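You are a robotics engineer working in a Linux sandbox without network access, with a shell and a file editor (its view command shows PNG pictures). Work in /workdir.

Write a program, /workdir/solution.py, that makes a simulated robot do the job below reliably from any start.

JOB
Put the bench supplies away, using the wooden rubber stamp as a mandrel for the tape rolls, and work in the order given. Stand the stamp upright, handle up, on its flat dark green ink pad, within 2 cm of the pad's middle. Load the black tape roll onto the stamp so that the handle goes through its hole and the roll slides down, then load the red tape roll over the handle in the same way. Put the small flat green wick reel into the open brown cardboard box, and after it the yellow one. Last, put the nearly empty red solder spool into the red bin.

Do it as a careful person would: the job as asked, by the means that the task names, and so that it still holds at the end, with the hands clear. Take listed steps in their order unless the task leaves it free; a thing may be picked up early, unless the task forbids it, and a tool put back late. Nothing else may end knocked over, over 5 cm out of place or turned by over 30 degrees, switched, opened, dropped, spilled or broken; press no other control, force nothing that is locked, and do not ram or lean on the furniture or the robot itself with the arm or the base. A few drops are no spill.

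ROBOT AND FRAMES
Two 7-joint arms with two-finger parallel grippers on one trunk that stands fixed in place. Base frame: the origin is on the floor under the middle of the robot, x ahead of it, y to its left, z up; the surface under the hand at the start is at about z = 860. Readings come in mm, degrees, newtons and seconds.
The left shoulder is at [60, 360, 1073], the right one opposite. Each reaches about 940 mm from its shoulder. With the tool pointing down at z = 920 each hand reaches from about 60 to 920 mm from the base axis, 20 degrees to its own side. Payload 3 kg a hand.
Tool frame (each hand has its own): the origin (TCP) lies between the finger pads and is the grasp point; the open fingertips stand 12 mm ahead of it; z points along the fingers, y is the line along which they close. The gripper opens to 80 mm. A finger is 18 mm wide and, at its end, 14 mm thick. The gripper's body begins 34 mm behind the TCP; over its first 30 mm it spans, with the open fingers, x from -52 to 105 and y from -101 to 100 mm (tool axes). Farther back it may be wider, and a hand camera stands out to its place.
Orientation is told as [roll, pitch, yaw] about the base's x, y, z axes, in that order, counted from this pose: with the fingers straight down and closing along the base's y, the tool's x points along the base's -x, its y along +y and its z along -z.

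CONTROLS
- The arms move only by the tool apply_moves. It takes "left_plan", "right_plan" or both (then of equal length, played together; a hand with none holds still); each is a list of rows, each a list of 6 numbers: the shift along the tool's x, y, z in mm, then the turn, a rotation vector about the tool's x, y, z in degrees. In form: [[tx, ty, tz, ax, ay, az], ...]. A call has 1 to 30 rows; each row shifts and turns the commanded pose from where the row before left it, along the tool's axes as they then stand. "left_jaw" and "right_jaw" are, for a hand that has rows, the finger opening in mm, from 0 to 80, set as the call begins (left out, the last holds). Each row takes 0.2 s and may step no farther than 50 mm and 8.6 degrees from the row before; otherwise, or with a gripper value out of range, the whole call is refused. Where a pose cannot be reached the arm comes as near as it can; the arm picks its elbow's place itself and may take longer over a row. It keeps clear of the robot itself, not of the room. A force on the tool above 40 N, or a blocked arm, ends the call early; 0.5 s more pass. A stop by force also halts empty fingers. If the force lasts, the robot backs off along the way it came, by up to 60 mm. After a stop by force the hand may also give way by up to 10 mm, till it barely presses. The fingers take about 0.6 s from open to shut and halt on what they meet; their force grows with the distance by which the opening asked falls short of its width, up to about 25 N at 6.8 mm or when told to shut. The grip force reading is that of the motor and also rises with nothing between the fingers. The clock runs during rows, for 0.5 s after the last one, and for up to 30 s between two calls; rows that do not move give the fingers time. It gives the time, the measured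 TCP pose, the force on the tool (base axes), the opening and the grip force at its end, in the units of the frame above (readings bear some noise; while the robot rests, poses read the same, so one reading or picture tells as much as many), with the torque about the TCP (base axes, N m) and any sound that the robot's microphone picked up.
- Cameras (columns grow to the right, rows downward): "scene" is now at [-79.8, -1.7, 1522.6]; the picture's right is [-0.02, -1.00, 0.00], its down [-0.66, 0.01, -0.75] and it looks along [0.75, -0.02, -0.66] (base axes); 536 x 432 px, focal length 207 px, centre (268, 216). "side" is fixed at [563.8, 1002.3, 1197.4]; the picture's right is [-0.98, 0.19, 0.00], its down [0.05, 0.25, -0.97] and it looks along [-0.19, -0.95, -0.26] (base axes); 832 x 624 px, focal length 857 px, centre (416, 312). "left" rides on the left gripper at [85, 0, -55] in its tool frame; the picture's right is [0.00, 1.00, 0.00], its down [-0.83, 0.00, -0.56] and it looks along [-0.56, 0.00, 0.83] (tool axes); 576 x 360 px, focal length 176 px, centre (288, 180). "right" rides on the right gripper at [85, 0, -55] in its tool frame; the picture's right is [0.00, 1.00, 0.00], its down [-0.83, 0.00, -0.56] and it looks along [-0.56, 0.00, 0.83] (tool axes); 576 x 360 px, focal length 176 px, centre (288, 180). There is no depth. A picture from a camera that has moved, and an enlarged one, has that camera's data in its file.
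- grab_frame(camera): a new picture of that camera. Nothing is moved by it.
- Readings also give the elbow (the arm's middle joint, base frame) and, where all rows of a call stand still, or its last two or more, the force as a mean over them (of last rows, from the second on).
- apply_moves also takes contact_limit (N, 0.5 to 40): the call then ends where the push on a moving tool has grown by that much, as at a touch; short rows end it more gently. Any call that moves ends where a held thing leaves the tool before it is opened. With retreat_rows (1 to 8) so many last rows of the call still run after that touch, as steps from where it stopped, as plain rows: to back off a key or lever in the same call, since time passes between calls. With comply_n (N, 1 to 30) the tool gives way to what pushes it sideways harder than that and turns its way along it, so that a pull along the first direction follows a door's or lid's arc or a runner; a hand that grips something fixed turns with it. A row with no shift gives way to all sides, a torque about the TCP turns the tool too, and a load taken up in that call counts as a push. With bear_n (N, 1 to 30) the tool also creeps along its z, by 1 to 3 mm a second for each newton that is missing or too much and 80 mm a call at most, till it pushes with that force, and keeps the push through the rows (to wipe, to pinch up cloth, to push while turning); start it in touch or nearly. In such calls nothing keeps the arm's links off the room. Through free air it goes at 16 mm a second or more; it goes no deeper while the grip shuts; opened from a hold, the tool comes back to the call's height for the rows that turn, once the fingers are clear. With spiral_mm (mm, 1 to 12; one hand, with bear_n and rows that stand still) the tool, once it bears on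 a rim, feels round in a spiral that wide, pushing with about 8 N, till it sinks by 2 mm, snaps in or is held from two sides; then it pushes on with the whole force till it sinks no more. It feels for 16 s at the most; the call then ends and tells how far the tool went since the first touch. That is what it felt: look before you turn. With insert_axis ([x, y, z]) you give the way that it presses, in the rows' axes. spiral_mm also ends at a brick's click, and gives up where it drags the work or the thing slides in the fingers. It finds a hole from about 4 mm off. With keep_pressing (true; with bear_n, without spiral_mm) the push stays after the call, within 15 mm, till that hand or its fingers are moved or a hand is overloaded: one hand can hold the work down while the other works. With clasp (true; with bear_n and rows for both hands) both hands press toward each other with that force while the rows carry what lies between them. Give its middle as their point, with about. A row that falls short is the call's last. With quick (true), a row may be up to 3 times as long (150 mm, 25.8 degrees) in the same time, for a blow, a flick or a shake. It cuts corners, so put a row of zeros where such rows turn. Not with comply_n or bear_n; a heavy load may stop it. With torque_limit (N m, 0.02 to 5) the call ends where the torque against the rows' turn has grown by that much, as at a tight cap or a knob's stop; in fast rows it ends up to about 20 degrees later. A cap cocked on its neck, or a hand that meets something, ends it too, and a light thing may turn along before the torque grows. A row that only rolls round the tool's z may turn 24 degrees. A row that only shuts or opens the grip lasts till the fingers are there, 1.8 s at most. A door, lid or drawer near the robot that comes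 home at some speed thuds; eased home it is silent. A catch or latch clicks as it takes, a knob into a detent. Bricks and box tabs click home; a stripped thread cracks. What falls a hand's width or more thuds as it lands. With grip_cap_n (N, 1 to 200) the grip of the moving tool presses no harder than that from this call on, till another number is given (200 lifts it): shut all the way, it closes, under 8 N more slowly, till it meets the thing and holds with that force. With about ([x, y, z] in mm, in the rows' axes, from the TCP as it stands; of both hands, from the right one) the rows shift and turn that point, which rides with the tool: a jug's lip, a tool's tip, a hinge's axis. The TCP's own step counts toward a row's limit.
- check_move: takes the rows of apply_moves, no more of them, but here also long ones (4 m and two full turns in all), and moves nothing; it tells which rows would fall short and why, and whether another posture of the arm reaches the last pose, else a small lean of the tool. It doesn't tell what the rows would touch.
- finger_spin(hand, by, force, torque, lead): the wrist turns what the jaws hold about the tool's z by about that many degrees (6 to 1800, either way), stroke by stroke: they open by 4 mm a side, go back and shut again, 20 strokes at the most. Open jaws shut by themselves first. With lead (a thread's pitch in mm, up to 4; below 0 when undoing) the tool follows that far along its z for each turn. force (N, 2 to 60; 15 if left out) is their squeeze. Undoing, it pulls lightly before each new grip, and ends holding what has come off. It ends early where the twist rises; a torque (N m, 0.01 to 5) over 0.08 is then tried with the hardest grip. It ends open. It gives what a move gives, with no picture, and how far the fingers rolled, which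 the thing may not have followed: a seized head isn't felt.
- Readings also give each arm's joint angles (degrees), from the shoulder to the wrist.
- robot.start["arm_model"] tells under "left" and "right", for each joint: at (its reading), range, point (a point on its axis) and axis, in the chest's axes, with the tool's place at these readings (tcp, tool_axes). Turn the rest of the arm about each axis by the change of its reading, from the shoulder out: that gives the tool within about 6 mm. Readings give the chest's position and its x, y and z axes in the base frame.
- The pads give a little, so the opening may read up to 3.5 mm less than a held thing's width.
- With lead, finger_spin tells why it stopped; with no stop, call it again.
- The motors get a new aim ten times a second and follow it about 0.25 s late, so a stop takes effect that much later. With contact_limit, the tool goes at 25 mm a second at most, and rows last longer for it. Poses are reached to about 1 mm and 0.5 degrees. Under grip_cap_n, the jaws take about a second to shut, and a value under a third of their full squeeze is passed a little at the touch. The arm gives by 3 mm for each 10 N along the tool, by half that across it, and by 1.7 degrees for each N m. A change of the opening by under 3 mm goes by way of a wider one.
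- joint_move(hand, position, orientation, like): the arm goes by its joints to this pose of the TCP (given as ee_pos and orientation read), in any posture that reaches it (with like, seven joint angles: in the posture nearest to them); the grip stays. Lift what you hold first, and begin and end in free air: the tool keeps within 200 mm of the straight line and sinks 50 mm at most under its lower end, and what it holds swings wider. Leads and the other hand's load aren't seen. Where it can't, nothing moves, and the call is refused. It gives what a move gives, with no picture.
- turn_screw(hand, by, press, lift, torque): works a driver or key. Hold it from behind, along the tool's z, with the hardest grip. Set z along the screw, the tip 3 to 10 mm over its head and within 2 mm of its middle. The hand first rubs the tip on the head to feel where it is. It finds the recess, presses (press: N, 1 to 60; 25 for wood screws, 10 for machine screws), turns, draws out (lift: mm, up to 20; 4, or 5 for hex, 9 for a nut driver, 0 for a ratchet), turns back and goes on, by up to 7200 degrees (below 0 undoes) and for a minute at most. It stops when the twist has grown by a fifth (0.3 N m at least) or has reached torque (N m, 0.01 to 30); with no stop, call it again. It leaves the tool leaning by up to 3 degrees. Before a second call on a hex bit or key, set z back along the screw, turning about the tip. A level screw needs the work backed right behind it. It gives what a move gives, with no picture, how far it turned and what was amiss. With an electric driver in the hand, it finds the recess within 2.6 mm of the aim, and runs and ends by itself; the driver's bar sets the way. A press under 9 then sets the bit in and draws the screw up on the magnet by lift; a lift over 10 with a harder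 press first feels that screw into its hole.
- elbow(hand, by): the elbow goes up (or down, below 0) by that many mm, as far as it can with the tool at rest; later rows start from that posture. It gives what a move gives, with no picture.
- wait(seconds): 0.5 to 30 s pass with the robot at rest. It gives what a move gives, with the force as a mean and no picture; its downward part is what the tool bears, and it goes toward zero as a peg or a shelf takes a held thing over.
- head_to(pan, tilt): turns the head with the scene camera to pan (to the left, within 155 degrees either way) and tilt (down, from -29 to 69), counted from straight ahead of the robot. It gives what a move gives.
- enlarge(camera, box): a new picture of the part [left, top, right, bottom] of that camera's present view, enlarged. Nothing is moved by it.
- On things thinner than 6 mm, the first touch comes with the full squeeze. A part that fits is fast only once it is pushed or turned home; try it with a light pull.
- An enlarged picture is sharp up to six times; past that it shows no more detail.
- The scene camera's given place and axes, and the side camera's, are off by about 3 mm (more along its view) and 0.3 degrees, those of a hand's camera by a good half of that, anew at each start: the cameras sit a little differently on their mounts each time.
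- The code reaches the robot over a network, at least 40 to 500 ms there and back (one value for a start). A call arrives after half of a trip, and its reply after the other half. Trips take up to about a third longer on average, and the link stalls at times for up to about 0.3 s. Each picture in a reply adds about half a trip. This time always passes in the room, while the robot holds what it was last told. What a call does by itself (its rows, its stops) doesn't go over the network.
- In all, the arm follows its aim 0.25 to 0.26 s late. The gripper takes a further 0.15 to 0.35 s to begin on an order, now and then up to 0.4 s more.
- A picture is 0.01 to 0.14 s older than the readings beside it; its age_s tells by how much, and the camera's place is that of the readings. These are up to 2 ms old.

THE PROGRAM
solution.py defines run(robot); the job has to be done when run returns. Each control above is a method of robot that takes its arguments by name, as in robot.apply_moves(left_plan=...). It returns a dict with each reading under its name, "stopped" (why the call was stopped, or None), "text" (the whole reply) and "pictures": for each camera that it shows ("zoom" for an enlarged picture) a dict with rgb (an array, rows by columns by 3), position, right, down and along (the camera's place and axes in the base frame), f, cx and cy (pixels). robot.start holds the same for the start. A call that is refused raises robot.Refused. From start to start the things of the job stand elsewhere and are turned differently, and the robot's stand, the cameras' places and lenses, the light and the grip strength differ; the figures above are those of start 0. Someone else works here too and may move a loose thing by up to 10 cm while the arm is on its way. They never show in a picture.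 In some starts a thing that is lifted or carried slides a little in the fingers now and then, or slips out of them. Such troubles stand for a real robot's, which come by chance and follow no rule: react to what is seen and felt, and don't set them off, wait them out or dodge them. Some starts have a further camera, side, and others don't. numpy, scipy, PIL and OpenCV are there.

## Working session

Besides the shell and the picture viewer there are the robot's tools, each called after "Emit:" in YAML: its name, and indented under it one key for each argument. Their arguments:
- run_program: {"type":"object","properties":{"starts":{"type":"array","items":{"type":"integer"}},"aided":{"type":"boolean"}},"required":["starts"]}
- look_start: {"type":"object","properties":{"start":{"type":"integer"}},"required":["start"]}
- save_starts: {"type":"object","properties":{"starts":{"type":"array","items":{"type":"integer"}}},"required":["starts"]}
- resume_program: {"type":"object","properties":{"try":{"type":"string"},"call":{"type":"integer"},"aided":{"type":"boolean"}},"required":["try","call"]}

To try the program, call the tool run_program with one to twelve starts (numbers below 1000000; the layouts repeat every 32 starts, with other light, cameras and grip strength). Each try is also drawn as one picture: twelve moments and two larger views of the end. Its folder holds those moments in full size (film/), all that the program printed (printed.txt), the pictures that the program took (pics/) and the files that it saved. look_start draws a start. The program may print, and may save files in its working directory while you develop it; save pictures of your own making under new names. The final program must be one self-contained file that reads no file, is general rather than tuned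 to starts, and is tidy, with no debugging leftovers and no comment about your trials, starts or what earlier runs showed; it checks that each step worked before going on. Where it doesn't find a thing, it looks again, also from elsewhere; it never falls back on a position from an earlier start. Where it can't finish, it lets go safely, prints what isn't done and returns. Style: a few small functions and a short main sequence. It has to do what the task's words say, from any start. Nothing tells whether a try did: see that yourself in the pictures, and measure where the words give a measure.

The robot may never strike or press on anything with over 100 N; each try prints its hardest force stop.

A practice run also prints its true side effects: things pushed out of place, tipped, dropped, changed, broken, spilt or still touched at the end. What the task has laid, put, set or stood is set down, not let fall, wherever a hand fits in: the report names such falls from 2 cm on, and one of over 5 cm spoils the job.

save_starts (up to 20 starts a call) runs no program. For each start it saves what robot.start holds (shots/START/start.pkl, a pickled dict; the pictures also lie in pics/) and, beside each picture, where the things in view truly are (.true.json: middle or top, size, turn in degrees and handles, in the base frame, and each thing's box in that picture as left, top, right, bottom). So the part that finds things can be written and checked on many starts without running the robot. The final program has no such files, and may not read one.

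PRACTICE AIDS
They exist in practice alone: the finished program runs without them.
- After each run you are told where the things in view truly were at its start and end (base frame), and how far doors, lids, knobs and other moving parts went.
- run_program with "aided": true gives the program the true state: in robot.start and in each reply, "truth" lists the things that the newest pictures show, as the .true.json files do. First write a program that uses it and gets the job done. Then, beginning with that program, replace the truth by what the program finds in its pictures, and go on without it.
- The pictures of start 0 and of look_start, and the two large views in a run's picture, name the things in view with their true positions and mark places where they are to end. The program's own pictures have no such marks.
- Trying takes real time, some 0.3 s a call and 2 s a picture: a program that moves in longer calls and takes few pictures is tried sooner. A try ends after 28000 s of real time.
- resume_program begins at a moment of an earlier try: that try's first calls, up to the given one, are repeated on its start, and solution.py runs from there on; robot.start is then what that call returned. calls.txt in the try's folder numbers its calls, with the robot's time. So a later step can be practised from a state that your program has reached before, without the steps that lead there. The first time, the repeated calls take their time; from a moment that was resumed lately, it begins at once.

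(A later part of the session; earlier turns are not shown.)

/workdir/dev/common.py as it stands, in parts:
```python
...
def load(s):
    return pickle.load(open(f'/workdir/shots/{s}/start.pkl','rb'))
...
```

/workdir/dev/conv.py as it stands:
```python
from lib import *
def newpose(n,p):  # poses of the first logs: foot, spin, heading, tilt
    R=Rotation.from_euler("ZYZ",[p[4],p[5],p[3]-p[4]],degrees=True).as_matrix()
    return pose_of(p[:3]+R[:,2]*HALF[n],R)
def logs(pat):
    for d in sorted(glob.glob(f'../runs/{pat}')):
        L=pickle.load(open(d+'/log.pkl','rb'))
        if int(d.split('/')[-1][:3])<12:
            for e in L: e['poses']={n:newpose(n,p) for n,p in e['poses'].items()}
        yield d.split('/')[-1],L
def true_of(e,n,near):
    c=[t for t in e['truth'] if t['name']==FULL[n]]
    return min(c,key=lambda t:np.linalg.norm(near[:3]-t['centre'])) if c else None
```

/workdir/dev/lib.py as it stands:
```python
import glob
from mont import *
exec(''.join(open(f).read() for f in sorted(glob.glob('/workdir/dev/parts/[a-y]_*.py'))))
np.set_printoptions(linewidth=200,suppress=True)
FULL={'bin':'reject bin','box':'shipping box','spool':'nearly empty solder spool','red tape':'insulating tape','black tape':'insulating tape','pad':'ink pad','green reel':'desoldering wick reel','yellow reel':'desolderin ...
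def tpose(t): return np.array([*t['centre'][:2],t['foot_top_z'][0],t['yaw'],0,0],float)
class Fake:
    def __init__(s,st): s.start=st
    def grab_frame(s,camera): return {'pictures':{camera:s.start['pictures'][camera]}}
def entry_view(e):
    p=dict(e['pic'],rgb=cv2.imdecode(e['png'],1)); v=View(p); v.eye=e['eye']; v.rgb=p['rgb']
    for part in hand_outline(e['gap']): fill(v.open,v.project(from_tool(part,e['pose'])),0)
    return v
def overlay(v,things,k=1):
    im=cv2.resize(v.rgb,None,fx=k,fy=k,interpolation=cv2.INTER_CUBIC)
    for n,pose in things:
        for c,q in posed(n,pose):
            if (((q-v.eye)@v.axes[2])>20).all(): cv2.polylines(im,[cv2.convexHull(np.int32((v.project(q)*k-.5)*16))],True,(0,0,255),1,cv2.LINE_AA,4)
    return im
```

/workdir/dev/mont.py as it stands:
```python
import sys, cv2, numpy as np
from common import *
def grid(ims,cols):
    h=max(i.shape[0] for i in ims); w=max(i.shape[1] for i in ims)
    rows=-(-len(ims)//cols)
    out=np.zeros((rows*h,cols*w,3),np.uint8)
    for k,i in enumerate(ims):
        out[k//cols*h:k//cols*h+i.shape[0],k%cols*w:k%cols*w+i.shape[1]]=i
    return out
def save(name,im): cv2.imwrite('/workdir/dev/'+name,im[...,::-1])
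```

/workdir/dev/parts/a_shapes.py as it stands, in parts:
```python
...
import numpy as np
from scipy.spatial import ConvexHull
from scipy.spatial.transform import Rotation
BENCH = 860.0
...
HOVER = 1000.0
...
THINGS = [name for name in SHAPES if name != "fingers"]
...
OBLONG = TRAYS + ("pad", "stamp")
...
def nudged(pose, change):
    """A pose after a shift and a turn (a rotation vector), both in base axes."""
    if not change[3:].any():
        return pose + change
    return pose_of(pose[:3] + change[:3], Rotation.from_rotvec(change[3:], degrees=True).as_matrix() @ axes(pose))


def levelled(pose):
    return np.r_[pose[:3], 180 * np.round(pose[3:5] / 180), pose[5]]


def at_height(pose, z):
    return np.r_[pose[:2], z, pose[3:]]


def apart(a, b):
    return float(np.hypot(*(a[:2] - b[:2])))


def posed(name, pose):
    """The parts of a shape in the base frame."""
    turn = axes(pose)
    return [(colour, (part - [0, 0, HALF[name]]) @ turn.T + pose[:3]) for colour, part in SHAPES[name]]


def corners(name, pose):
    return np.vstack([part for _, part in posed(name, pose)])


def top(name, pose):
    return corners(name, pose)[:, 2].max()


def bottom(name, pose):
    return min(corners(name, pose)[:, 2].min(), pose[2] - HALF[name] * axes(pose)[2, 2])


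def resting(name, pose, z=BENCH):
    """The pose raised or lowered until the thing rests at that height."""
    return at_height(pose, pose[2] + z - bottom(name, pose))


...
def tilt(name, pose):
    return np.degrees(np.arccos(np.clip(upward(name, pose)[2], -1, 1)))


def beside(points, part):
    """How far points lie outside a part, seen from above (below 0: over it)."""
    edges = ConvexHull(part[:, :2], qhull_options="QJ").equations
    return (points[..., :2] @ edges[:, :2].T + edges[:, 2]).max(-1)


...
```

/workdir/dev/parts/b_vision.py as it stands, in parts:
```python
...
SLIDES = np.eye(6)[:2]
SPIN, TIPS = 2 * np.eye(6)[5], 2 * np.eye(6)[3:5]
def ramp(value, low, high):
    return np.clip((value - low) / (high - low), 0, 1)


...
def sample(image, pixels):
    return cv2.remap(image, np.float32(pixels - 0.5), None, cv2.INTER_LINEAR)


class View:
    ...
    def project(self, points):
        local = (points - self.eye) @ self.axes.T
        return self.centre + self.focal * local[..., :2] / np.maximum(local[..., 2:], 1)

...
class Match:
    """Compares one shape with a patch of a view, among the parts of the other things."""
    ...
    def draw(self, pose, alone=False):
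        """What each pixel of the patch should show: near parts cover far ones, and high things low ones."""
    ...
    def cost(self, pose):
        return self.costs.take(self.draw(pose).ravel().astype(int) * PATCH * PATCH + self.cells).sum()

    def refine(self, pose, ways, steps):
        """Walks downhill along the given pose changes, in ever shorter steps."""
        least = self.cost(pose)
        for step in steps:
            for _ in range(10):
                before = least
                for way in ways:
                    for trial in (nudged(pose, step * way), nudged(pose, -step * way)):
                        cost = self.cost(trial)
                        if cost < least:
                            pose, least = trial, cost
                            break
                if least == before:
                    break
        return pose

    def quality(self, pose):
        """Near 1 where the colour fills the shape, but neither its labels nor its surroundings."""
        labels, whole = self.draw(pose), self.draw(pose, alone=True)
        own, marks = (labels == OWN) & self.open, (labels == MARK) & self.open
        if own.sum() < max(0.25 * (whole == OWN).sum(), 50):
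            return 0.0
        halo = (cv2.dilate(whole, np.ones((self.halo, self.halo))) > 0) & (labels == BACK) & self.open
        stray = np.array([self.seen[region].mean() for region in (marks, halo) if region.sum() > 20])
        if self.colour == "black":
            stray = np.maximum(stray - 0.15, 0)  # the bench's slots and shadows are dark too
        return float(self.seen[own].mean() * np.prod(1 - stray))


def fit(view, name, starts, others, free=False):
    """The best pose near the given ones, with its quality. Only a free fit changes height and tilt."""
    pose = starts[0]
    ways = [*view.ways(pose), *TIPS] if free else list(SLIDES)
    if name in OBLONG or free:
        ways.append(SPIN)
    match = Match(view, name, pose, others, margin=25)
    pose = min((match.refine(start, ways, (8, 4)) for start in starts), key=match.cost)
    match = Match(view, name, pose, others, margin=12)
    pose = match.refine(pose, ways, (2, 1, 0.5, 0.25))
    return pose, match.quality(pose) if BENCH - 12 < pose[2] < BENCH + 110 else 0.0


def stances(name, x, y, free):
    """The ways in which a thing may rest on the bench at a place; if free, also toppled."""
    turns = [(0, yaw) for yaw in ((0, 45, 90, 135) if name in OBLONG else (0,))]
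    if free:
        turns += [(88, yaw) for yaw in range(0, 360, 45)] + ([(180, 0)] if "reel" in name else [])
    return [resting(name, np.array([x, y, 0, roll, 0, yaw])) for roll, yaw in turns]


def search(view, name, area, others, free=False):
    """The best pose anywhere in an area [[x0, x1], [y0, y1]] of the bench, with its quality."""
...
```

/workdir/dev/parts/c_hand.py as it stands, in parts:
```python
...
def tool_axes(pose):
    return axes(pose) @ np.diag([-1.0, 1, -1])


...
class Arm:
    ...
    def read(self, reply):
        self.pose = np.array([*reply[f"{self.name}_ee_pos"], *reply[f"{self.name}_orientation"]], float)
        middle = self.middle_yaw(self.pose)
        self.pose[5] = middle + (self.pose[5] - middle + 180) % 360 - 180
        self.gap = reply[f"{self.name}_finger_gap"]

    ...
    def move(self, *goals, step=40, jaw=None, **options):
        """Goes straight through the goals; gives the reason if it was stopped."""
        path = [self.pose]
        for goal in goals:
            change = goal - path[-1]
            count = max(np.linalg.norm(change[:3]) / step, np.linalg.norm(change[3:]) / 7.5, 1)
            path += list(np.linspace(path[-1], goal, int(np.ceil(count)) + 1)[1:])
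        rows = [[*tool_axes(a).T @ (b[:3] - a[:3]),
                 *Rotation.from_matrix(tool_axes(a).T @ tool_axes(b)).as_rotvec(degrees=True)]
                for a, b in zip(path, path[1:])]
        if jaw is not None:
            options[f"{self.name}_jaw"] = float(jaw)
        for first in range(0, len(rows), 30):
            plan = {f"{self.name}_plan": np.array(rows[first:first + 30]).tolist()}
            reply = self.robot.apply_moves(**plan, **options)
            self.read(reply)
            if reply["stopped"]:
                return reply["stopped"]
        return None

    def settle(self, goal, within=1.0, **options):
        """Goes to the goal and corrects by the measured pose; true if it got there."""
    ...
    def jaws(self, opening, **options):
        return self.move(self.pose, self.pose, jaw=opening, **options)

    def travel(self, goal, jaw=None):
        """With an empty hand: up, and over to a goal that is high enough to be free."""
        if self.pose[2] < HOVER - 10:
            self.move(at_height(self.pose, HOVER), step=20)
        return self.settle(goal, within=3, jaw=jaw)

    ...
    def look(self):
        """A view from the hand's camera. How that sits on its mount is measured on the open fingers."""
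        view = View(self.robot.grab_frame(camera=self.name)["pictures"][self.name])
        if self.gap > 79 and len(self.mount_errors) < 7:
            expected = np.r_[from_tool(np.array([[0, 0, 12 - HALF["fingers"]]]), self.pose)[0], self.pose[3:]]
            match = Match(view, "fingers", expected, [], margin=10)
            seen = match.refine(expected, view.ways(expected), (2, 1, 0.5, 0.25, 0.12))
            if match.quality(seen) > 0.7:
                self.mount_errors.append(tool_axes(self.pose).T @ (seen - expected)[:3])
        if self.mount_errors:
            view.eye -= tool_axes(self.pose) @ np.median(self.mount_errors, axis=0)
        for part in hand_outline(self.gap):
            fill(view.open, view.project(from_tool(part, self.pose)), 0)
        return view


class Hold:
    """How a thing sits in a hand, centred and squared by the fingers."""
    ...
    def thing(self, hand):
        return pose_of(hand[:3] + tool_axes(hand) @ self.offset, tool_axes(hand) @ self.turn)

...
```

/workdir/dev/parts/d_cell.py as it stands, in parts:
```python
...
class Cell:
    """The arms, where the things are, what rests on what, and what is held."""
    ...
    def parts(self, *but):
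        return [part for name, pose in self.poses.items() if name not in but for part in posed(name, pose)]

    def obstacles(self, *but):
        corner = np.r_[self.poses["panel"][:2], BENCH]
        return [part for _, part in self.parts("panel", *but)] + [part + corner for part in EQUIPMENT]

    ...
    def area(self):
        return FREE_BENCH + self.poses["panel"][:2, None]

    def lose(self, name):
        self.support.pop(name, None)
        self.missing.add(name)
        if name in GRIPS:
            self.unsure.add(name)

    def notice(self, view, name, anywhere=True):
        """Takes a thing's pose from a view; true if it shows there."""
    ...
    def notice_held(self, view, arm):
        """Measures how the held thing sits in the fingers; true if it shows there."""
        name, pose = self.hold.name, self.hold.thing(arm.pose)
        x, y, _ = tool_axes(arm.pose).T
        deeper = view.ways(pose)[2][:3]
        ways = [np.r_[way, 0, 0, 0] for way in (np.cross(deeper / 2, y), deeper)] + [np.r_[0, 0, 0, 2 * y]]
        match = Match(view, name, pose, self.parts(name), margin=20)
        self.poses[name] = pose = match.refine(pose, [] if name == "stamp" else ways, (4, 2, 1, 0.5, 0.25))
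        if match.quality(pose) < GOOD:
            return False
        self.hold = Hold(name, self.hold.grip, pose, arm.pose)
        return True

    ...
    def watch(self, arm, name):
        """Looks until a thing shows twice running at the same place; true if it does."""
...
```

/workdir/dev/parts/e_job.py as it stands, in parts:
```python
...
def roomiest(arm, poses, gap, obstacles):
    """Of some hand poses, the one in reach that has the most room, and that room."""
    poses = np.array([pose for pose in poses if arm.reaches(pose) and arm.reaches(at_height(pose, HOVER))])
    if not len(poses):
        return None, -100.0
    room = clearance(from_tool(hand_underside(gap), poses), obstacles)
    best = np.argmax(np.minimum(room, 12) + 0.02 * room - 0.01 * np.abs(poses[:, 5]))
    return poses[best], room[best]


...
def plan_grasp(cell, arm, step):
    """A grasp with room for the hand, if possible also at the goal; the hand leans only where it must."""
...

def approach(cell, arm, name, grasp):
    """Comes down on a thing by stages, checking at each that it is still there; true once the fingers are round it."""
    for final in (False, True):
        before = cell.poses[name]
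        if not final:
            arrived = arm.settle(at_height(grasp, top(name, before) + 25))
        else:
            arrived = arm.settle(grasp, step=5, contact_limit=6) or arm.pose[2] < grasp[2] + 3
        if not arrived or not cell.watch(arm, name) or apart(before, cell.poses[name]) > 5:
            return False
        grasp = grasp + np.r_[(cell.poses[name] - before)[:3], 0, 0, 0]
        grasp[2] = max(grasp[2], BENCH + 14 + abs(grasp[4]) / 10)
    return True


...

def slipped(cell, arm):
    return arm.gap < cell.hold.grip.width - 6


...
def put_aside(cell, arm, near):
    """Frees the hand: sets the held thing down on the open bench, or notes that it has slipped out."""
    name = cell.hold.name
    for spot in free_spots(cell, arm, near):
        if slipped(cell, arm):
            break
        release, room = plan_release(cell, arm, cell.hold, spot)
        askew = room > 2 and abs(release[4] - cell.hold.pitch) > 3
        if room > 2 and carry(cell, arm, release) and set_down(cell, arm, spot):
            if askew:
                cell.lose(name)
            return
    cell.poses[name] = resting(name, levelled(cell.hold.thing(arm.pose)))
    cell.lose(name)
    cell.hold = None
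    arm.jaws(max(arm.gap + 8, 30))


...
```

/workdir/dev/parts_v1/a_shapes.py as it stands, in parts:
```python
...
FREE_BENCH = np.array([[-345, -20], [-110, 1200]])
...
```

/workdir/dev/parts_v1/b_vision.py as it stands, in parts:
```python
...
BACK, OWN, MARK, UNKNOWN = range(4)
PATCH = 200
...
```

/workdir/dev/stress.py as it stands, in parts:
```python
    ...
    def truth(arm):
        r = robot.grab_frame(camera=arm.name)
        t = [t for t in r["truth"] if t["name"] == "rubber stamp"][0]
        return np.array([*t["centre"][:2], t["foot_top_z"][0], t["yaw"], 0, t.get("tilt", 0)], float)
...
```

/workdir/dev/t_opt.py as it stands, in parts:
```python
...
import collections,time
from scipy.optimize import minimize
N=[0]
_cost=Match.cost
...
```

```bash
cd /workdir/dev; python - <<'EOF'
import re
def sub(p,a,b):
    s=open(p).read(); assert s.count(a)==1,(p,a,s.count(a)); open(p,'w').write(s.replace(a,b))
def between(p,a,b,new):
    s=open(p).read(); i=s.index(a); j=s.index(b,i); open(p,'w').write(s[:i]+new+s[j:])
sub('parts/a_shapes.py','from scipy.spatial import ConvexHull','from scipy.optimize import minimize\nfrom scipy.spatial import ConvexHull')
between('parts/b_vision.py','    def refine(self','    def quality(','''    def refine(self, pose, ways, *steps):
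        """Walks downhill along the given pose changes, afresh with each length of step."""
        for step in steps:
            simplex = step * np.eye(len(ways) + 1)[:, 1:]
            best = minimize(lambda amounts: self.cost(nudged(pose, amounts @ ways)), simplex[0], method="Nelder-Mead",
                            options={"initial_simplex": simplex, "xatol": step / 4, "fatol": np.inf})
            pose = nudged(pose, best.x @ ways)
        return pose

''')
between('parts/b_vision.py','def fit(','def stances(','''def fit(view, name, starts, others, free=False):
    """The best pose near the given ones, with its quality. Only a free fit changes height and tilt."""
    ways = [*view.ways(starts[0]), *TIPS] if free else [*SLIDES]
    if name in OBLONG or free:
        ways.append(SPIN)
    match = Match(view, name, starts[0], others, margin=25)
    pose = min((match.refine(start, ways, 8) for start in starts), key=match.cost)
    match = Match(view, name, pose, others, margin=12)
    pose = match.refine(pose, ways, 4, 1)
    if not BENCH - 12 < pose[2] < BENCH + 110:
        return pose, 0.0
    if free and bottom(name, pose) < BENCH + 6:
        return fit(view, name, [resting(name, levelled(pose) if tilt(name, pose) < 8 else pose)], others)
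    return pose, match.quality(pose)


''')
sub('parts/c_hand.py','match.refine(expected, view.ways(expected), (2, 1, 0.5, 0.25, 0.12))','match.refine(expected, view.ways(expected), 2, 0.5)')
sub('parts/c_hand.py','''            reply = self.robot.apply_moves(**plan, **options)
''','''            try:
                reply = self.robot.apply_moves(**plan, **options)
            except self.robot.Refused:
                return "refused"
''')
sub('parts/d_cell.py','''        self.poses[name] = pose = match.refine(pose, [] if name == "stamp" else ways, (4, 2, 1, 0.5, 0.25))
''','''        self.poses[name] = pose = pose if name == "stamp" else match.refine(pose, ways, 4, 1)
''')
sub('parts/e_job.py','- 0.01 * np.abs(poses[:, 5]))','- 0.01 * np.abs(poses[:, 5] - arm.pose[5]))')
between('parts/e_job.py','def approach(','def slipped(','''def approach(cell, arm, step):
    """Comes down round the step's thing by stages, looking and planning anew at each; gives the grip if it got there."""
    name = step.thing
    for stage in ("high", "near", "round"):
        before = cell.poses[name]
        _, grip, grasp, room = plan_grasp(cell, arm, step)
        if grasp is None or (stage != "high" and room < 1):
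            return None
        if stage == "high" or apart(arm.pose, grasp) > 8 or np.abs(arm.pose - grasp)[3:].max() > 10:
            arrived = arm.travel(at_height(grasp, HOVER), jaw=80)
        if stage != "high":
            arrived = arm.settle(at_height(grasp, top(name, before) + 25), jaw=grip.opening)
        if arrived and stage == "round":
            arrived = arm.settle(grasp, step=5, contact_limit=6) or arm.pose[2] < grasp[2] + 3
        if not arrived or not cell.watch(arm, name):
            return None
    return grip if apart(before, cell.poses[name]) < 6 else None


def pick(cell, arm, step):
    """Takes the step's thing; true once it is gripped."""
    name, grip = step.thing, approach(cell, arm, step)
    if grip is None:
        return False
    if arm.jaws(0, grip_cap_n=grip.force) or abs(arm.gap - grip.width) > 5:
        arm.jaws(grip.opening)
        cell.lose(name)
        return False
    cell.hold = Hold(name, grip, cell.poses[name], arm.pose)
    return True


''')
sub('parts/e_job.py','''    cell.poses[name] = resting(name, levelled(cell.hold.thing(arm.pose)))
    cell.lose(name)
''','''    if not slipped(cell, arm):
        arm.move(at_height(arm.pose, BENCH + 14), step=3, contact_limit=3)
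    cell.poses[name] = resting(name, levelled(cell.hold.thing(arm.pose)))
    cell.lose(name)
''')
EOF
cat > parts/z_debug.py <<'EOF'


# ================================================================ development only
import pickle as _pk, time as _tm, traceback as _tb
np.set_printoptions(linewidth=200, suppress=True)
_S = {"clock": 0, "truth": {}, "log": [], "cell": None, "depth": 0}
_FULL = {'bin': 'reject bin', 'box': 'shipping box', 'spool': 'nearly empty solder spool', 'red tape': 'insulating tape', 'black tape': 'insulating tape', 'pad': 'ink pad', 'green reel': 'desoldering wick reel', 'yellow reel': 'desoldering wick reel', 'stamp': 'rubber stamp'}
_DROPS = []   # DROPS
_SEED = 0     # SEED


def _say(*a):
    print(f"{_S['clock']:6.1f} " + "  " * _S["depth"], *a)


def _err(name, pose):
    c = [t for t in _S["truth"] if t["name"] == _FULL.get(name)]
    if not c: return ""
    t = min(c, key=lambda t: np.linalg.norm(pose[:3] - t["centre"]))
    return f"ERR {(pose[:3] - t['centre']).round(1)} tilt {tilt(name, pose):.0f}/{t.get('tilt')}"


class _Robot:
    def __init__(s, r): s.r, s.start = r, r.start
    def __getattr__(s, k):
        f = getattr(s.r, k)
        if k == "Refused": return f
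        def g(**a):
            r = f(**a)
            _S["calls"] = _S.get("calls", 0) + 1
            _S["clock"] = r.get("clock", _S["clock"]); _S["reply"] = r
            if r.get("pictures"): _S["truth"] = r.get("truth") or []; _S["pic"] = list(r["pictures"].values())[0]
            return r
        return g


def _wrap(owner, name, show, head=None):
    f = owner[name] if isinstance(owner, dict) else getattr(owner, name)
    def g(*a, **k):
        if head: _say(">", name, head(*a, **k)); _S["depth"] += 1
        try: r = f(*a, **k)
        finally:
            if head: _S["depth"] -= 1
        s = show(r, *a, **k)
        if s is not None: _say(name, s)
        return r
    if isinstance(owner, dict): owner[name] = g
    else: setattr(owner, name, g)


def _look(r, arm):
    c = _S["cell"]
    _S["log"].append(dict(clock=_S["clock"], hand=arm.name, pose=arm.pose.copy(), gap=arm.gap, eye=r.eye.copy(), truth=_S["truth"], poses=dict(c.poses), support=dict(c.support), held=c.hold and c.hold.name,
                          unsure=set(c.unsure), missing=set(c.missing), pic={k: v for k, v in _S["pic"].items() if k != "rgb"}, png=cv2.imencode(".png", _S["pic"]["rgb"])[1]))
    return f"#{len(_S['log']) - 1} {arm.name} mount {np.median(arm.mount_errors, axis=0).round(1) if arm.mount_errors else None} n={len(arm.mount_errors)} call {_S['calls']}"


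_Q = [0]
_names = lambda a: [x.thing if isinstance(x, Step) else x for x in a if isinstance(x, (str, Step))]
_wrap(Match, "quality", lambda r, *a: _Q.__setitem__(0, r))
_wrap(globals(), "search", lambda r, v, n, *a: (_Q.__setitem__(0, r[1]), f"{n} q {r[1]:.2f}")[1])
_wrap(Arm, "move", lambda r, s, *g, **k: f"{s.name[0]} {g[-1].round(1)} err {(s.pose - g[-1]).round(1)} gap {s.gap} F {_S['reply'][s.name + '_wrist_force']} {k} " + ("STOP " + r[:80] if r else ""))
_wrap(Arm, "look", _look)
_wrap(Cell, "__init__", lambda r, s, *a: _S.__setitem__("cell", s))
_wrap(Cell, "notice", lambda r, s, v, n, **k: (f"{n} {r} q {_Q[0]:.2f} " + (f"{s.poses[n].round(1)} {_err(n, s.poses[n])}" if n in s.poses else "")) if k.get("anywhere", True) else
      (f"(aside) {n} {_err(n, s.poses[n])}" if r and _S["truth"] and n in _FULL and min([apart(s.poses[n], np.array(t["centre"])) for t in _S["truth"] if t["name"] == _FULL[n]] + [99]) > 5 else None))
_wrap(Cell, "notice_held", lambda r, s, v, a: f"{s.hold.name} {r} q {_Q[0]:.2f} off {s.hold.offset.round(1)} pitch {s.hold.pitch:.1f} {_err(s.hold.name, s.poses[s.hold.name])}")
_wrap(Cell, "stays", lambda r, s, v, n, p: f"{n} RESULT {r} q {_Q[0]:.2f}")
_wrap(Cell, "lose", lambda r, s, n: f"NOTE {n}")
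_wrap(globals(), "plan_grasp", lambda r, c, a, s: f"{a.name[0]} {s.thing} {None if r.grasp is None else r.grasp.round(0)} open {r.grip.opening} room {r.room:.1f} merit {r.merit:.0f}")

_carry = carry


def carry(cell, arm, goal):
    """Practice of the recovery: lets the thing fall somewhere on its way, best over another thing."""
    name = cell.hold.name
    if name not in _DROPS:
        return _carry(cell, arm, goal)
    _DROPS.remove(name)
    rng = _S["rng"]
    route = np.linspace(at_height(arm.pose, goal[2]), goal, 60)[3:]
    room = np.min([beside(route, part) for part in cell.obstacles(name)], axis=0)
    weight = np.where(room < 18, 1.0, 0.02)
    spot = route[rng.choice(len(route), p=weight / weight.sum())]
    if not _carry(cell, arm, spot): return False
    arm.jaws(min(80, arm.gap + 25)); arm.jaws(0)
    _say("NOTE forced drop of", name, "at", arm.pose.round(0))
    return False


for _n in ("pick", "deliver", "put_aside", "check", "attempt", "set_down", "make_room"):
    _wrap(globals(), _n, lambda r, *a, **k: f"RESULT {r} {_names(a)}", lambda *a, **k: _names(a))
_survey = Cell.survey
def _sv(s):
    if not s.missing: return True
    _say("> survey", sorted(s.missing)); r = _survey(s); _say("survey RESULT", r); return r
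Cell.survey = _sv
_run = run


def run(robot):
    t = _tm.process_time()
    _S["rng"] = np.random.default_rng(int(abs(sum(robot.start["left_ee_pos"])) * 10) + _SEED)
    try:
        _run(_Robot(robot))
    except Exception:
        print("EXCEPTION", _tb.format_exc())
    _say("END cpu", round(_tm.process_time() - t))
    _pk.dump(_S["log"], open("log.pkl", "wb"))
    print("\n" * 3000)
EOF
cat > build.sh <<'EOF'
#!/bin/bash
# build.sh [final | "['stamp', ...]" seed]
cd /workdir/dev
if [ "$1" = final ]; then cat parts/[a-y]_*.py > ../solution.py; else cat parts/[a-z]_*.py | sed "s/^_DROPS = \[\]/_DROPS = ${1:-[]}/; s/^_SEED = 0/_SEED = ${2:-0}/" > ../solution.py; fi
python -c "import ast;ast.parse(open('/workdir/solution.py').read())" && wc -l ../solution.py
EOF
sed -i 's/^def tpose.*/def tpose(t): return np.array([*t["centre"],0,0,t["yaw"]],float)/' lib.py
cat > t_plan.py <<'EOF'
from lib import *
import time,sys
worlds={}
for s in map(int,sys.argv[1:]):
    st=load(s); T=truth(s); B=Bof(s); c=Cell(Fake(st)); line=''; t0=time.time()
    views=[a.look() for a in c.arms[::-1]]
    for v in views:
        for n in THINGS:
            if n not in c.poses and (n=='panel' or 'panel' in c.poses): c.notice(v,n)
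    for n in THINGS:
        C=[B[:2]+[0,-285]] if n=='panel' else [t['centre'][:2] for t in T if t['name']==FULL[n]]
        line+=f" {n[:5]}:{min([apart(c.poses[n],np.array(x)) for x in C]+[999]):.0f}" if n in c.poses else f' {n}:NONE'
    print(s,line,[len(a.mount_errors) for a in c.arms],round(time.time()-t0,1))
EOF
ls ../shots; python t_plan.py $(ls ../shots | sort -n)
```

```text
0
1
10
11
12
13
14
15
16
17
18
19
2
20
21
3
4
5
6
7
8
9
0  panel:5 bin:1 box:1 spool:1 red t:3 black:1 pad:1 green:1 yello:1 stamp:2 [1, 1] 3.9
1  panel:3 bin:3 box:2 spool:1 red t:2 black:2 pad:2 green:1 yello:0 stamp:1 [1, 1] 4.8
2  panel:5 bin:1 box:2 spool:1 red t:7 black:4 pad:3 green:1 yello:2 stamp:4 [1, 1] 3.2
3  panel:3 bin:1 box:1 spool:1 red t:0 black:1 pad:1 green:1 yello:1 stamp:0 [1, 1] 4.1
4  panel:7 bin:7 box:4 spool:2 red t:2 black:1 pad:3 green:2 yello:2 stamp:1 [1, 1] 2.9
5  panel:1 bin:2 box:0 spool:0 red t:2 black:1 pad:1 green reel:NONE yello:1 stamp:2 [1, 1] 4.8
6  panel:1 bin:2 box:3 spool:1 red t:1 black:1 pad:2 green:1 yello:1 stamp:2 [1, 1] 4.1
7  panel:2 bin:2 box:1 spool:1 red t:2 black:2 pad:2 green:1 yello:1 stamp:1 [1, 1] 3.5
8  panel:3 bin:2 box:1 spool:0 red t:0 black:2 pad:1 green:0 yello:1 stamp:1 [1, 1] 2.5
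9  panel:3 bin:2 box:3 spool:1 red t:2 black:3 pad:3 green:1 yello:1 stamp:2 [1, 1] 4.3
10  panel:5 bin:2 box:1 spool:0 red t:1 black:2 pad:1 green:1 yello:1 stamp:1 [1, 1] 3.6
11  panel:1 bin:1 box:1 spool:1 red t:2 black:1 pad:2 green:1 yello:1 stamp:2 [1, 1] 3.2
12  panel:2 bin:1 box:1 spool:1 red t:2 black:1 pad:2 green:1 yello:2 stamp:1 [1, 1] 3.6
13  panel:4 bin:2 box:1 spool:0 red t:3 black:3 pad:5 green:2 yello:2 stamp:5 [1, 1] 3.6
14  panel:2 bin:2 box:1 spool:1 red t:2 black:2 pad:0 green:1 yello:1 stamp:2 [1, 1] 4.0
15  panel:1 bin:4 box:2 spool:2 red t:0 black:1 pad:1 green:1 yello:1 stamp:1 [1, 1] 4.5
16  panel:2 bin:2 box:2 spool:1 red t:3 black:6 pad:1 green:3 yello:4 stamp:1 [1, 1] 6.1
17  panel:2 bin:4 box:2 spool:0 red t:0 black:0 pad:1 green:1 yello:0 stamp:1 [1, 1] 3.9
18  panel:2 bin:3 box:2 spool:2 red t:2 black:4 pad:4 green:2 yello:2 stamp:1 [1, 1] 2.9
19  panel:1 bin:2 box:0 spool:0 red t:3 black:1 pad:3 green:1 yello:2 stamp:1 [1, 1] 4.1
20  panel:3 bin:2 box:4 spool:1 red t:1 black:137 pad:3 green:3 yello:1 stamp:2 [1, 1] 3.4
21  panel:2 bin:1 box:4 spool:1 red t:0 black:0 pad:2 green:1 yello:1 stamp:1 [1, 1] 2.9
```

```bash
cd /workdir/dev; cat > t2.py <<'EOF'
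from lib import *
ims=[]
for s in (20,5):
    st=load(s); c=Cell(Fake(st))
    views=[a.look() for a in c.arms[::-1]]
    for v,h in zip(views,('right','left')):
        v.rgb=st['pictures'][h]['rgb']
        for n in THINGS:
            if n not in c.poses and (n=='panel' or 'panel' in c.poses):
                if n in('black tape','green reel'): print(s,h,n,search(v,n,c.area(),c.parts(n)))
                c.notice(v,n)
        ims.append(overlay(v,[(k,p) for k,p in c.poses.items()],k=2)[:520,76:1076])
    print([(t['name'],t['centre']) for t in truth(s) if 'tape' in t['name'] or 'reel' in t['name']])
save('m1.png',grid(ims,2))
EOF
python t2.py
```

```text
20 right black tape (None, 0.0)
20 right green reel (array([ 567.19750977, -231.49176025,  864.5       ,    0.        ,    0.        ,    0.        ]), 0.5200628638267517)
20 left black tape (array([802.03540039, 219.340271  , 869.5       ,   0.        ,   0.        ,   0.        ]), 0.6000519394874573)
20 left green reel (array([ 569.01196289, -233.597229  ,  864.5       ,    0.        ,    0.        ,    0.        ]), 0.8269081115722656)
[('insulating tape', [683.0, 288.0, 869.0]), ('insulating tape', [598.0, 396.0, 869.0]), ('desoldering wick reel', [567.0, -232.0, 864.0]), ('desoldering wick reel', [463.0, 87.0, 864.0])]
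5 right black tape (array([721.83642578, 275.33288574, 869.5       ,   0.        ,   0.        ,   0.        ]), 0.6647392511367798)
5 right green reel (array([721.06298828,  -4.46398926, 864.5       ,   0.        ,   0.        ,   0.        ]), 0.5298691987991333)
5 left green reel (array([718.68408203,  -5.48742676, 864.5       ,   0.        ,   0.        ,   0.        ]), 0.5568428039550781)
[('insulating tape', [723.0, 275.0, 869.0]), ('insulating tape', [608.0, 362.0, 869.0]), ('desoldering wick reel', [721.0, -5.0, 864.0]), ('desoldering wick reel', [605.0, -3.0, 864.0])]
```

View /workdir/dev/m1.png

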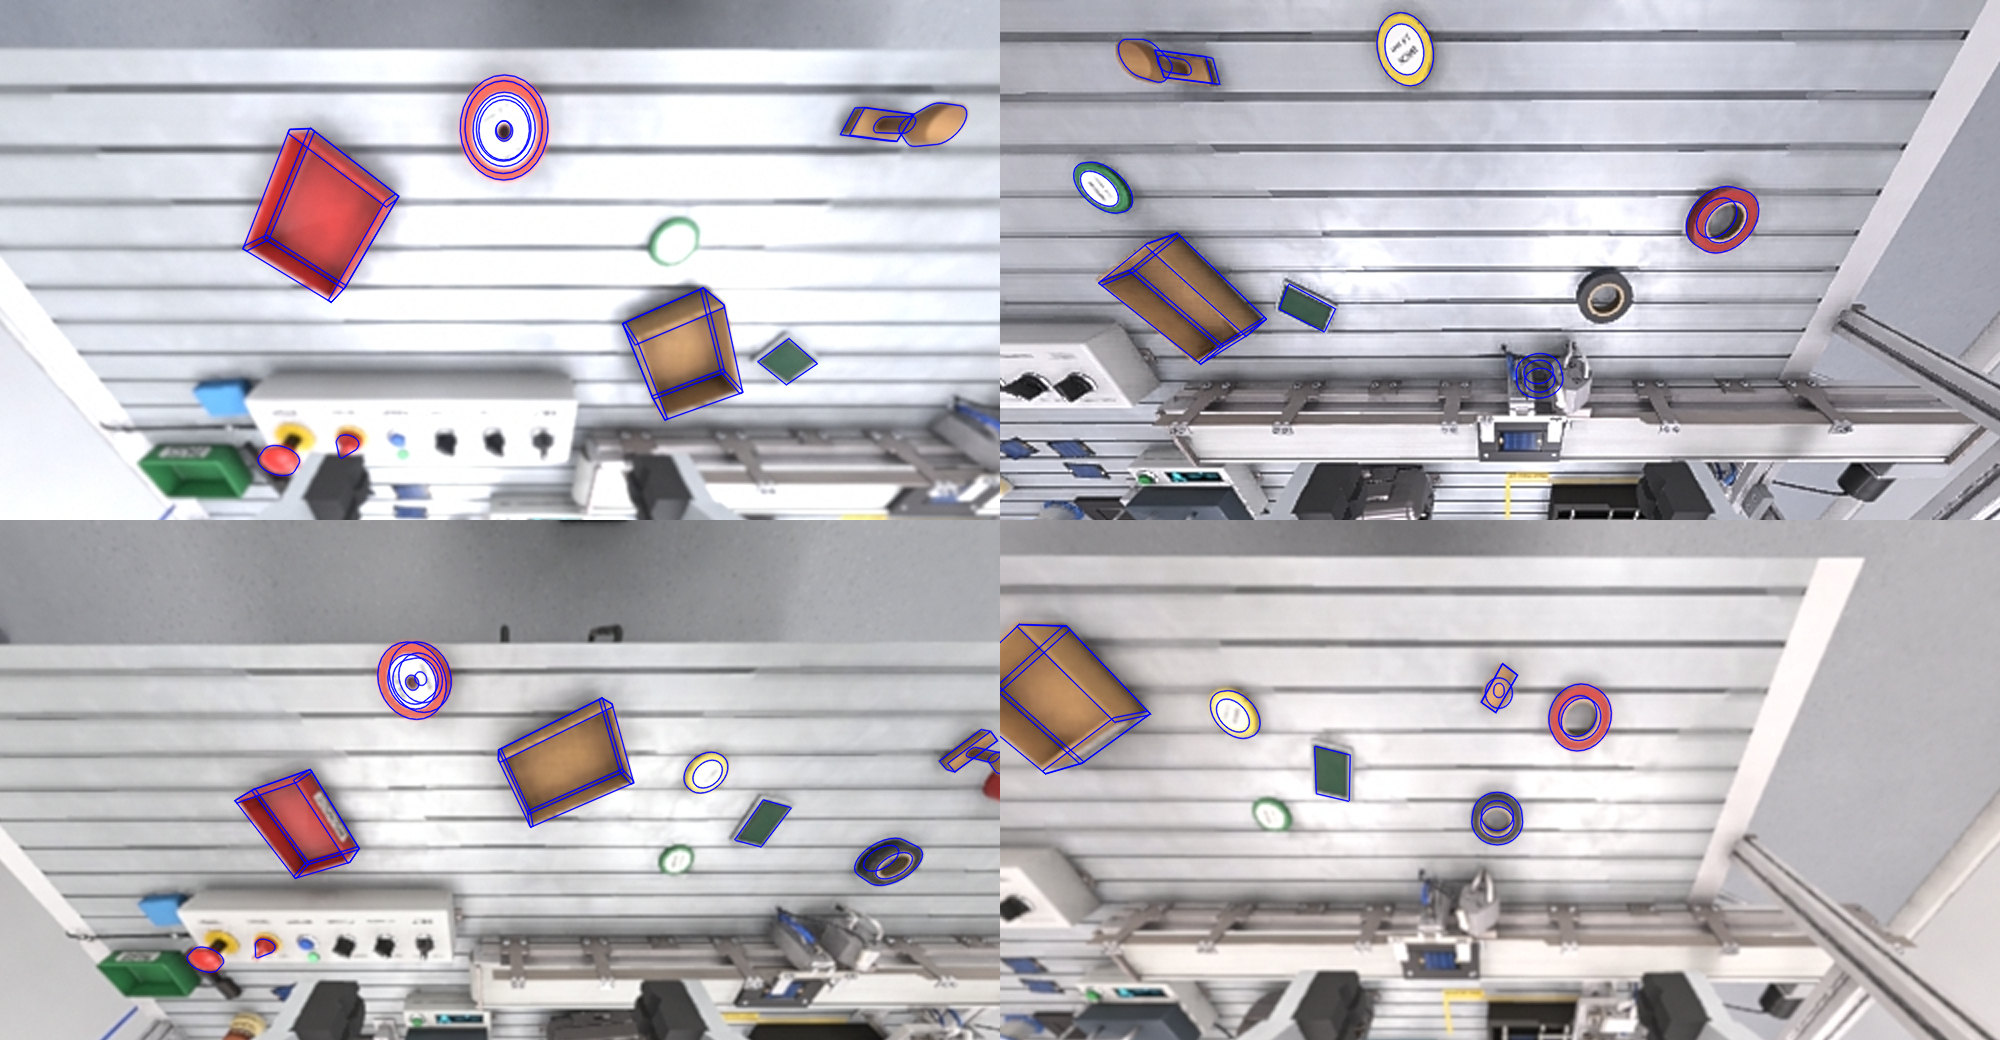

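```bash
cd /workdir/dev; cat > t2.py <<'EOF'
from lib import *
ims=[]
for s in range(22):
    st=load(s); c=Cell(Fake(st)); v=c.arms[0].look(); rgb=st['pictures']['left']['rgb']
    T=[t for t in truth(s) if 'tape' in t['name']]
    res=[fit(v,'black tape',[np.r_[t['centre'],0,0,0.]],[]) for t in T]
    p,q=max(res,key=lambda r:r[1])
    u,w=v.project(p[:3]).astype(int)
    m=Match(v,'black tape',p,[],12); lab=m.draw(p)
    grid_=m.corner+(np.dstack(np.mgrid[:PATCH,:PATCH][::-1])+.5)/m.scale
    pat=sample(rgb,grid_)
    f=np.float32(rgb); grey=f[(f.min(2)>0.7*f.max(2))&(f.max(2)>70)&(f.max(2)<250)]; white=np.percentile(grey,60,axis=0)
    own=np.median(pat[lab==OWN],axis=0)/white
    print(s,round(q,2),'own',m.seen[lab==OWN].mean().round(2),'mark',m.seen[lab==MARK].mean().round(2),'rgb/white',own.round(2),'sat',(1-own.min()/own.max()).round(2),white)
    ims.append(np.vstack([cv2.resize(pat,(140,140)),cv2.resize(np.dstack([np.uint8(m.seen*255)]*3),(140,140))]))
save('m1.png',grid(ims,11))
EOF
python t2.py
```

```text
0 0.77 own 0.77 mark 0.15 rgb/white [0.39 0.37 0.36] sat 0.07 [197. 187. 175.]
1 0.79 own 0.79 mark 0.08 rgb/white [0.42 0.41 0.4 ] sat 0.04 [199. 208. 214.]
2 0.61 own 0.69 mark 0.27 rgb/white [0.42 0.41 0.4 ] sat 0.04 [189. 192. 197.]
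3 0.74 own 0.74 mark 0.14 rgb/white [0.41 0.39 0.36] sat 0.1 [180. 172. 159.]
4 0.61 own 0.61 mark 0.05 rgb/white [0.48 0.48 0.48] sat 0.01 [170. 175. 181.]
5 0.51 own 0.5 mark 0.03 rgb/white [0.5  0.48 0.46] sat 0.09 [208. 203. 203.]
6 0.69 own 0.73 mark 0.2 rgb/white [0.45 0.44 0.43] sat 0.04 [181. 185. 186.]
7 0.54 own 0.54 mark 0.15 rgb/white [0.5  0.47 0.47] sat 0.05 [204. 196. 198.]
8 0.52 own 0.52 mark 0.08 rgb/white [0.48 0.45 0.43] sat 0.11 [180. 176. 177.]
9 0.72 own 0.75 mark 0.19 rgb/white [0.41 0.41 0.4 ] sat 0.01 [178. 191. 200.]
10 0.58 own 0.58 mark 0.06 rgb/white [0.49 0.47 0.45] sat 0.08 [175. 177. 173.]
11 0.79 own 0.79 mark 0.08 rgb/white [0.42 0.41 0.41] sat 0.04 [158. 158. 157.]
12 0.75 own 0.8 mark 0.21 rgb/white [0.41 0.41 0.4 ] sat 0.03 [217. 213. 213.]
13 0.69 own 0.72 mark 0.19 rgb/white [0.45 0.45 0.45] sat 0.01 [192. 199. 204.]
14 0.68 own 0.68 mark 0.06 rgb/white [0.48 0.47 0.46] sat 0.02 [191. 195. 198.]
15 0.67 own 0.67 mark 0.03 rgb/white [0.46 0.44 0.42] sat 0.08 [193. 190. 185.]
16 0.65 own 0.65 mark 0.06 rgb/white [0.46 0.44 0.43] sat 0.07 [205. 205. 211.]
17 0.5 own 0.5 mark 0.07 rgb/white [0.5  0.48 0.44] sat 0.11 [175. 180. 178.]
18 0.69 own 0.7 mark 0.16 rgb/white [0.43 0.41 0.4 ] sat 0.06 [145. 140. 145.]
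19 0.77 own 0.77 mark 0.13 rgb/white [0.44 0.43 0.43] sat 0.02 [209. 207. 211.]
20 0.57 own 0.57 mark 0.08 rgb/white [0.5  0.48 0.48] sat 0.04 [182. 182. 192.]
21 0.62 own 0.62 mark 0.14 rgb/white [0.48 0.48 0.48] sat 0.01 [185. 202. 218.]
```

View /workdir/dev/m1.png

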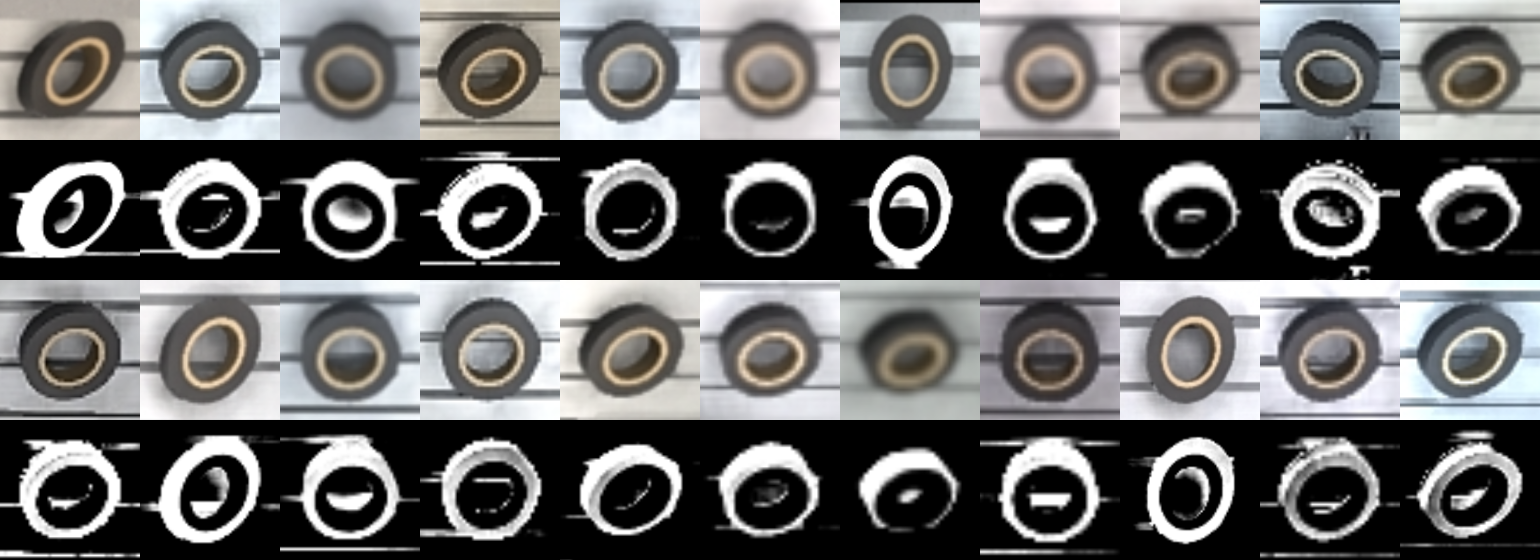

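```bash
cd /workdir/dev; cat > t_black.py <<'EOF'
import sys,collections
from conv import *
import lib
D=[]
for s in range(22):
    st=load(s); B=Bof(s)
    T=[t for t in truth(s) if 'tape' in t['name']]
    c=Cell(Fake(st)); v=c.arms[0].look(); v.rgb=st['pictures']['left']['rgb']
    t=max(T,key=lambda t:fit(v,'black tape',[np.r_[t['centre'],0,0,0.]],[])[1])
    D.append(('far',v,np.r_[t['centre'],0,0,0.]+[0,0,.5,0,0,0],[],FREE_BENCH+(B[:2]+[0,-285])[:,None],np.zeros(6)))
for run,L in list(logs('007_*'))+list(logs('010_*')):
    for i,e in enumerate(L):
        n='black tape'
        if n not in e['poses'] or e['held'] or n in e['support']: continue
        p=e['poses'][n]
        if apart(p,e['pose'])>12: continue
        t=true_of(e,n,p)
        if t is None or apart(p,np.array(t['centre']))>10: continue
        lvl='hover' if e['pose'][2]>990 else 'mid' if e['pose'][2]>top(n,p)+15 else 'low'
        D.append((lvl,entry_view(e),np.r_[t['centre'],0,0,0.]+[0,0,.5,0,0,0],[x for k,q in e['poses'].items() if k!=n for x in posed(k,q)],FREE_BENCH+e['poses']['panel'][:2,None],e['pose']))
def hsv(rgb):
    rgb=np.float32(rgb); grey = rgb[(rgb.min(2) > 0.7 * rgb.max(2)) & (rgb.max(2) > 70) & (rgb.max(2) < 250)]
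    white=np.percentile(grey,60,axis=0)
    return cv2.split(cv2.cvtColor(rgb/np.float32(white),cv2.COLOR_RGB2HSV))
for spec in sys.argv[1:]:
    R=collections.defaultdict(list)
    for lvl,v,p,others,area,hand in D:
        hue,sat,value=hsv(v.rgb); v.colours['black']=np.float32(eval(spec))
        a,qa=fit(v,'black tape',[p+[2,-2,0,0,0,0]],others)
        m=Match(v,'black tape',p,others,12); b=m.refine(p+[1,1,2,3,0,0],[*v.ways(p),*TIPS],4,1)
        fp=search(v,'black tape',area,others+[('black',corners('black tape',p))])[1] if lvl in('far','hover') else 0
        T=tool_axes(hand*[1,1,1,0,0,1]).T
        R[lvl].append([*(T@(a-p)[:3])[:2],*(T@(b-p)[:3])[[0,2]],tilt('black tape',b),qa,fp])
    print(spec)
    for k,a in R.items():
        a=np.array(a); print(f'  {k:6s} n{len(a)} mean',a[:,:5].mean(0).round(1),'max',np.abs(a[:,:5]).max(0).round(1),'q',np.percentile(a[:,5],[0,10,50]).round(2),'fp',np.sort(a[:,6])[-3:].round(2))
EOF
python t_black.py "ramp(value,.6,.45)*ramp(sat,.2,.1)" "ramp(value,.7,.52)*ramp(sat,.25,.15)" > o1.txt & python t_black.py "ramp(value,.65,.52)*ramp(sat,.25,.15)" "ramp(value,.78,.55)*ramp(sat,.25,.15)" > o2.txt; wait; cat o1.txt o2.txt
```

```text
ramp(value,.6,.45)*ramp(sat,.2,.1)
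  far    n22 mean [ 0.3 -0.2 -3.2  4.9 12.3] max [ 2.3  1.3 11.  17.4 28.1] q [0.5  0.52 0.67] fp [0.29 0.31 0.59]
  hover  n18 mean [ 0.2 -0.  -0.  -0.4  5.1] max [1.7 0.7 2.  7.6 8.5] q [0.71 0.74 0.79] fp [0.49 0.56 0.69]
  mid    n14 mean [ 0.  -0.1  1.4 -1.9  1.8] max [2.4 0.6 3.6 3.6 3.2] q [0.75 0.76 0.84] fp [0. 0. 0.]
  low    n14 mean [-0.6 -0.   2.8 -2.5  3.3] max [ 3.8  0.8  6.7  4.6 12.4] q [0.62 0.65 0.79] fp [0. 0. 0.]
ramp(value,.7,.52)*ramp(sat,.25,.15)
  far    n22 mean [ 0.2 -0.2 -1.8  1.8  8.2] max [ 2.3  1.3  9.2 11.4 12.7] q [0.6  0.68 0.73] fp [0.39 0.58 0.93]
  hover  n18 mean [ 0.2 -0.1  0.9 -2.2  3.5] max [1.3 0.8 2.3 7.  6.8] q [0.68 0.69 0.76] fp [0.52 0.52 0.64]
  mid    n14 mean [ 0.1 -0.   3.9 -3.8  1.8] max [2.  0.6 6.9 6.1 4.4] q [0.64 0.67 0.7 ] fp [0. 0. 0.]
  low    n14 mean [-0.7 -0.   8.5 -5.8  4.9] max [ 3.9  0.7 17.3 11.5 14. ] q [0.46 0.52 0.64] fp [0. 0. 0.]
ramp(value,.65,.52)*ramp(sat,.25,.15)
  far    n22 mean [ 0.3 -0.2 -2.4  3.2  8.5] max [ 2.3  1.3 12.6 15.8 14.8] q [0.6  0.65 0.73] fp [0.37 0.5  0.95]
  hover  n18 mean [ 0.2 -0.1  0.6 -1.8  3.5] max [1.4 0.7 1.9 6.9 6.9] q [0.7  0.71 0.78] fp [0.7  0.73 0.78]
  mid    n14 mean [ 0.  -0.1  3.3 -3.2  1.4] max [2.2 0.6 5.4 5.3 2.5] q [0.68 0.7  0.75] fp [0. 0. 0.]
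  low    n14 mean [-0.6 -0.1  7.1 -5.   4.7] max [ 3.8  0.7 13.7  9.3 13.5] q [0.5  0.56 0.68] fp [0. 0. 0.]
ramp(value,.78,.55)*ramp(sat,.25,.15)
  far    n22 mean [ 0.2 -0.2 -0.2 -1.8  7.2] max [ 2.1  1.3  5.  14.1 12. ] q [0.6  0.67 0.7 ] fp [0.74 0.74 0.87]
  hover  n18 mean [ 0.3 -0.   1.4 -3.1  2.9] max [1.3 0.7 3.6 7.8 6.7] q [0.63 0.65 0.72] fp [0.5  0.53 0.58]
  mid    n14 mean [ 0.1 -0.   5.7 -5.2  2.7] max [ 2.1  0.6 10.3  8.4  6.8] q [0.55 0.6  0.65] fp [0. 0. 0.]
  low    n14 mean [ -0.3  -0.   15.2 -10.1   6.9] max [ 2.9  0.6 23.4 15.5 11.3] q [0.39 0.45 0.58] fp [0. 0. 0.]
```

```bash
cd /workdir/dev; cat > t2.py <<'EOF'
import sys; sys.argv=sys.argv[:1]
exec(open('t_black.py').read())
ims=[]
for lvl in ('hover','mid','low'):
  for l,v,p,others,area,hand in [d for d in D if d[0]==lvl][:14][::2]:
    m=Match(v,'black tape',p,[],12)
    g=m.corner+(np.dstack(np.mgrid[:PATCH,:PATCH][::-1])+.5)/m.scale
    hue,sat,value=hsv(v.rgb)
    ims.append(np.vstack([sample(v.rgb,g),cv2.applyColorMap(np.uint8(np.clip(sample(value,g),0,1.27)*200),cv2.COLORMAP_JET)[...,::-1]]))
save('m1.png',grid(ims,7))
ims=[]
for lvl,v,p,others,area,hand in D:
    if lvl in('far','hover'):
        hue,sat,value=hsv(v.rgb); v.colours['black']=np.float32(ramp(value,.65,.52)*ramp(sat,.25,.15))
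        q,fp=search(v,'black tape',area,others+[('black',corners('black tape',p))])
        if fp>.5: print(lvl,p,q,fp,area.ravel()); ims.append(overlay(v,[('black tape',q)]))
save('m2.png',grid(ims,3))
EOF
python t2.py
```

```text
far [655.  421.  869.5   0.    0.    0. ] [ 918.46603394 -383.59310913  869.5           0.            0.            0.        ] 0.9532896876335144 [ 480.  805. -690.  620.]
far [660.  407.  869.5   0.    0.    0. ] [ 890.44885254 -173.23547363  869.5           0.            0.            0.        ] 0.504250168800354 [ 480.  805. -690.  620.]
hover [581.  230.  869.5   0.    0.    0. ] [839.80664062 -42.42480469 869.5          0.           0.           0.        ] 0.7336528301239014 [ 432.75  757.75 -791.25  518.75]
hover [723.  275.  869.5   0.    0.    0. ] [877.45507812 282.7421875  869.5          0.           0.           0.        ] 0.7027166485786438 [ 479.5  804.5 -737.5  572.5]
hover [684.  216.  869.5   0.    0.    0. ] [836.61547852 100.22338867 869.5          0.           0.           0.        ] 0.5342890620231628 [ 431.  756. -740.  570.]
hover [684.  216.  869.5   0.    0.    0. ] [835.3835907  101.40338135 869.5          0.           0.           0.        ] 0.5571979284286499 [ 431.  756. -740.  570.]
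hover [655.  421.  869.5   0.    0.    0. ] [880.3458252  155.40283203 869.5          0.           0.           0.        ] 0.7758623957633972 [ 476.5  801.5 -687.5  622.5]
hover [698.  245.  869.5   0.    0.    0. ] [837.73828125 314.484375   869.5          0.           0.           0.        ] 0.5284299254417419 [ 433.25  758.25 -746.    564.  ]
```

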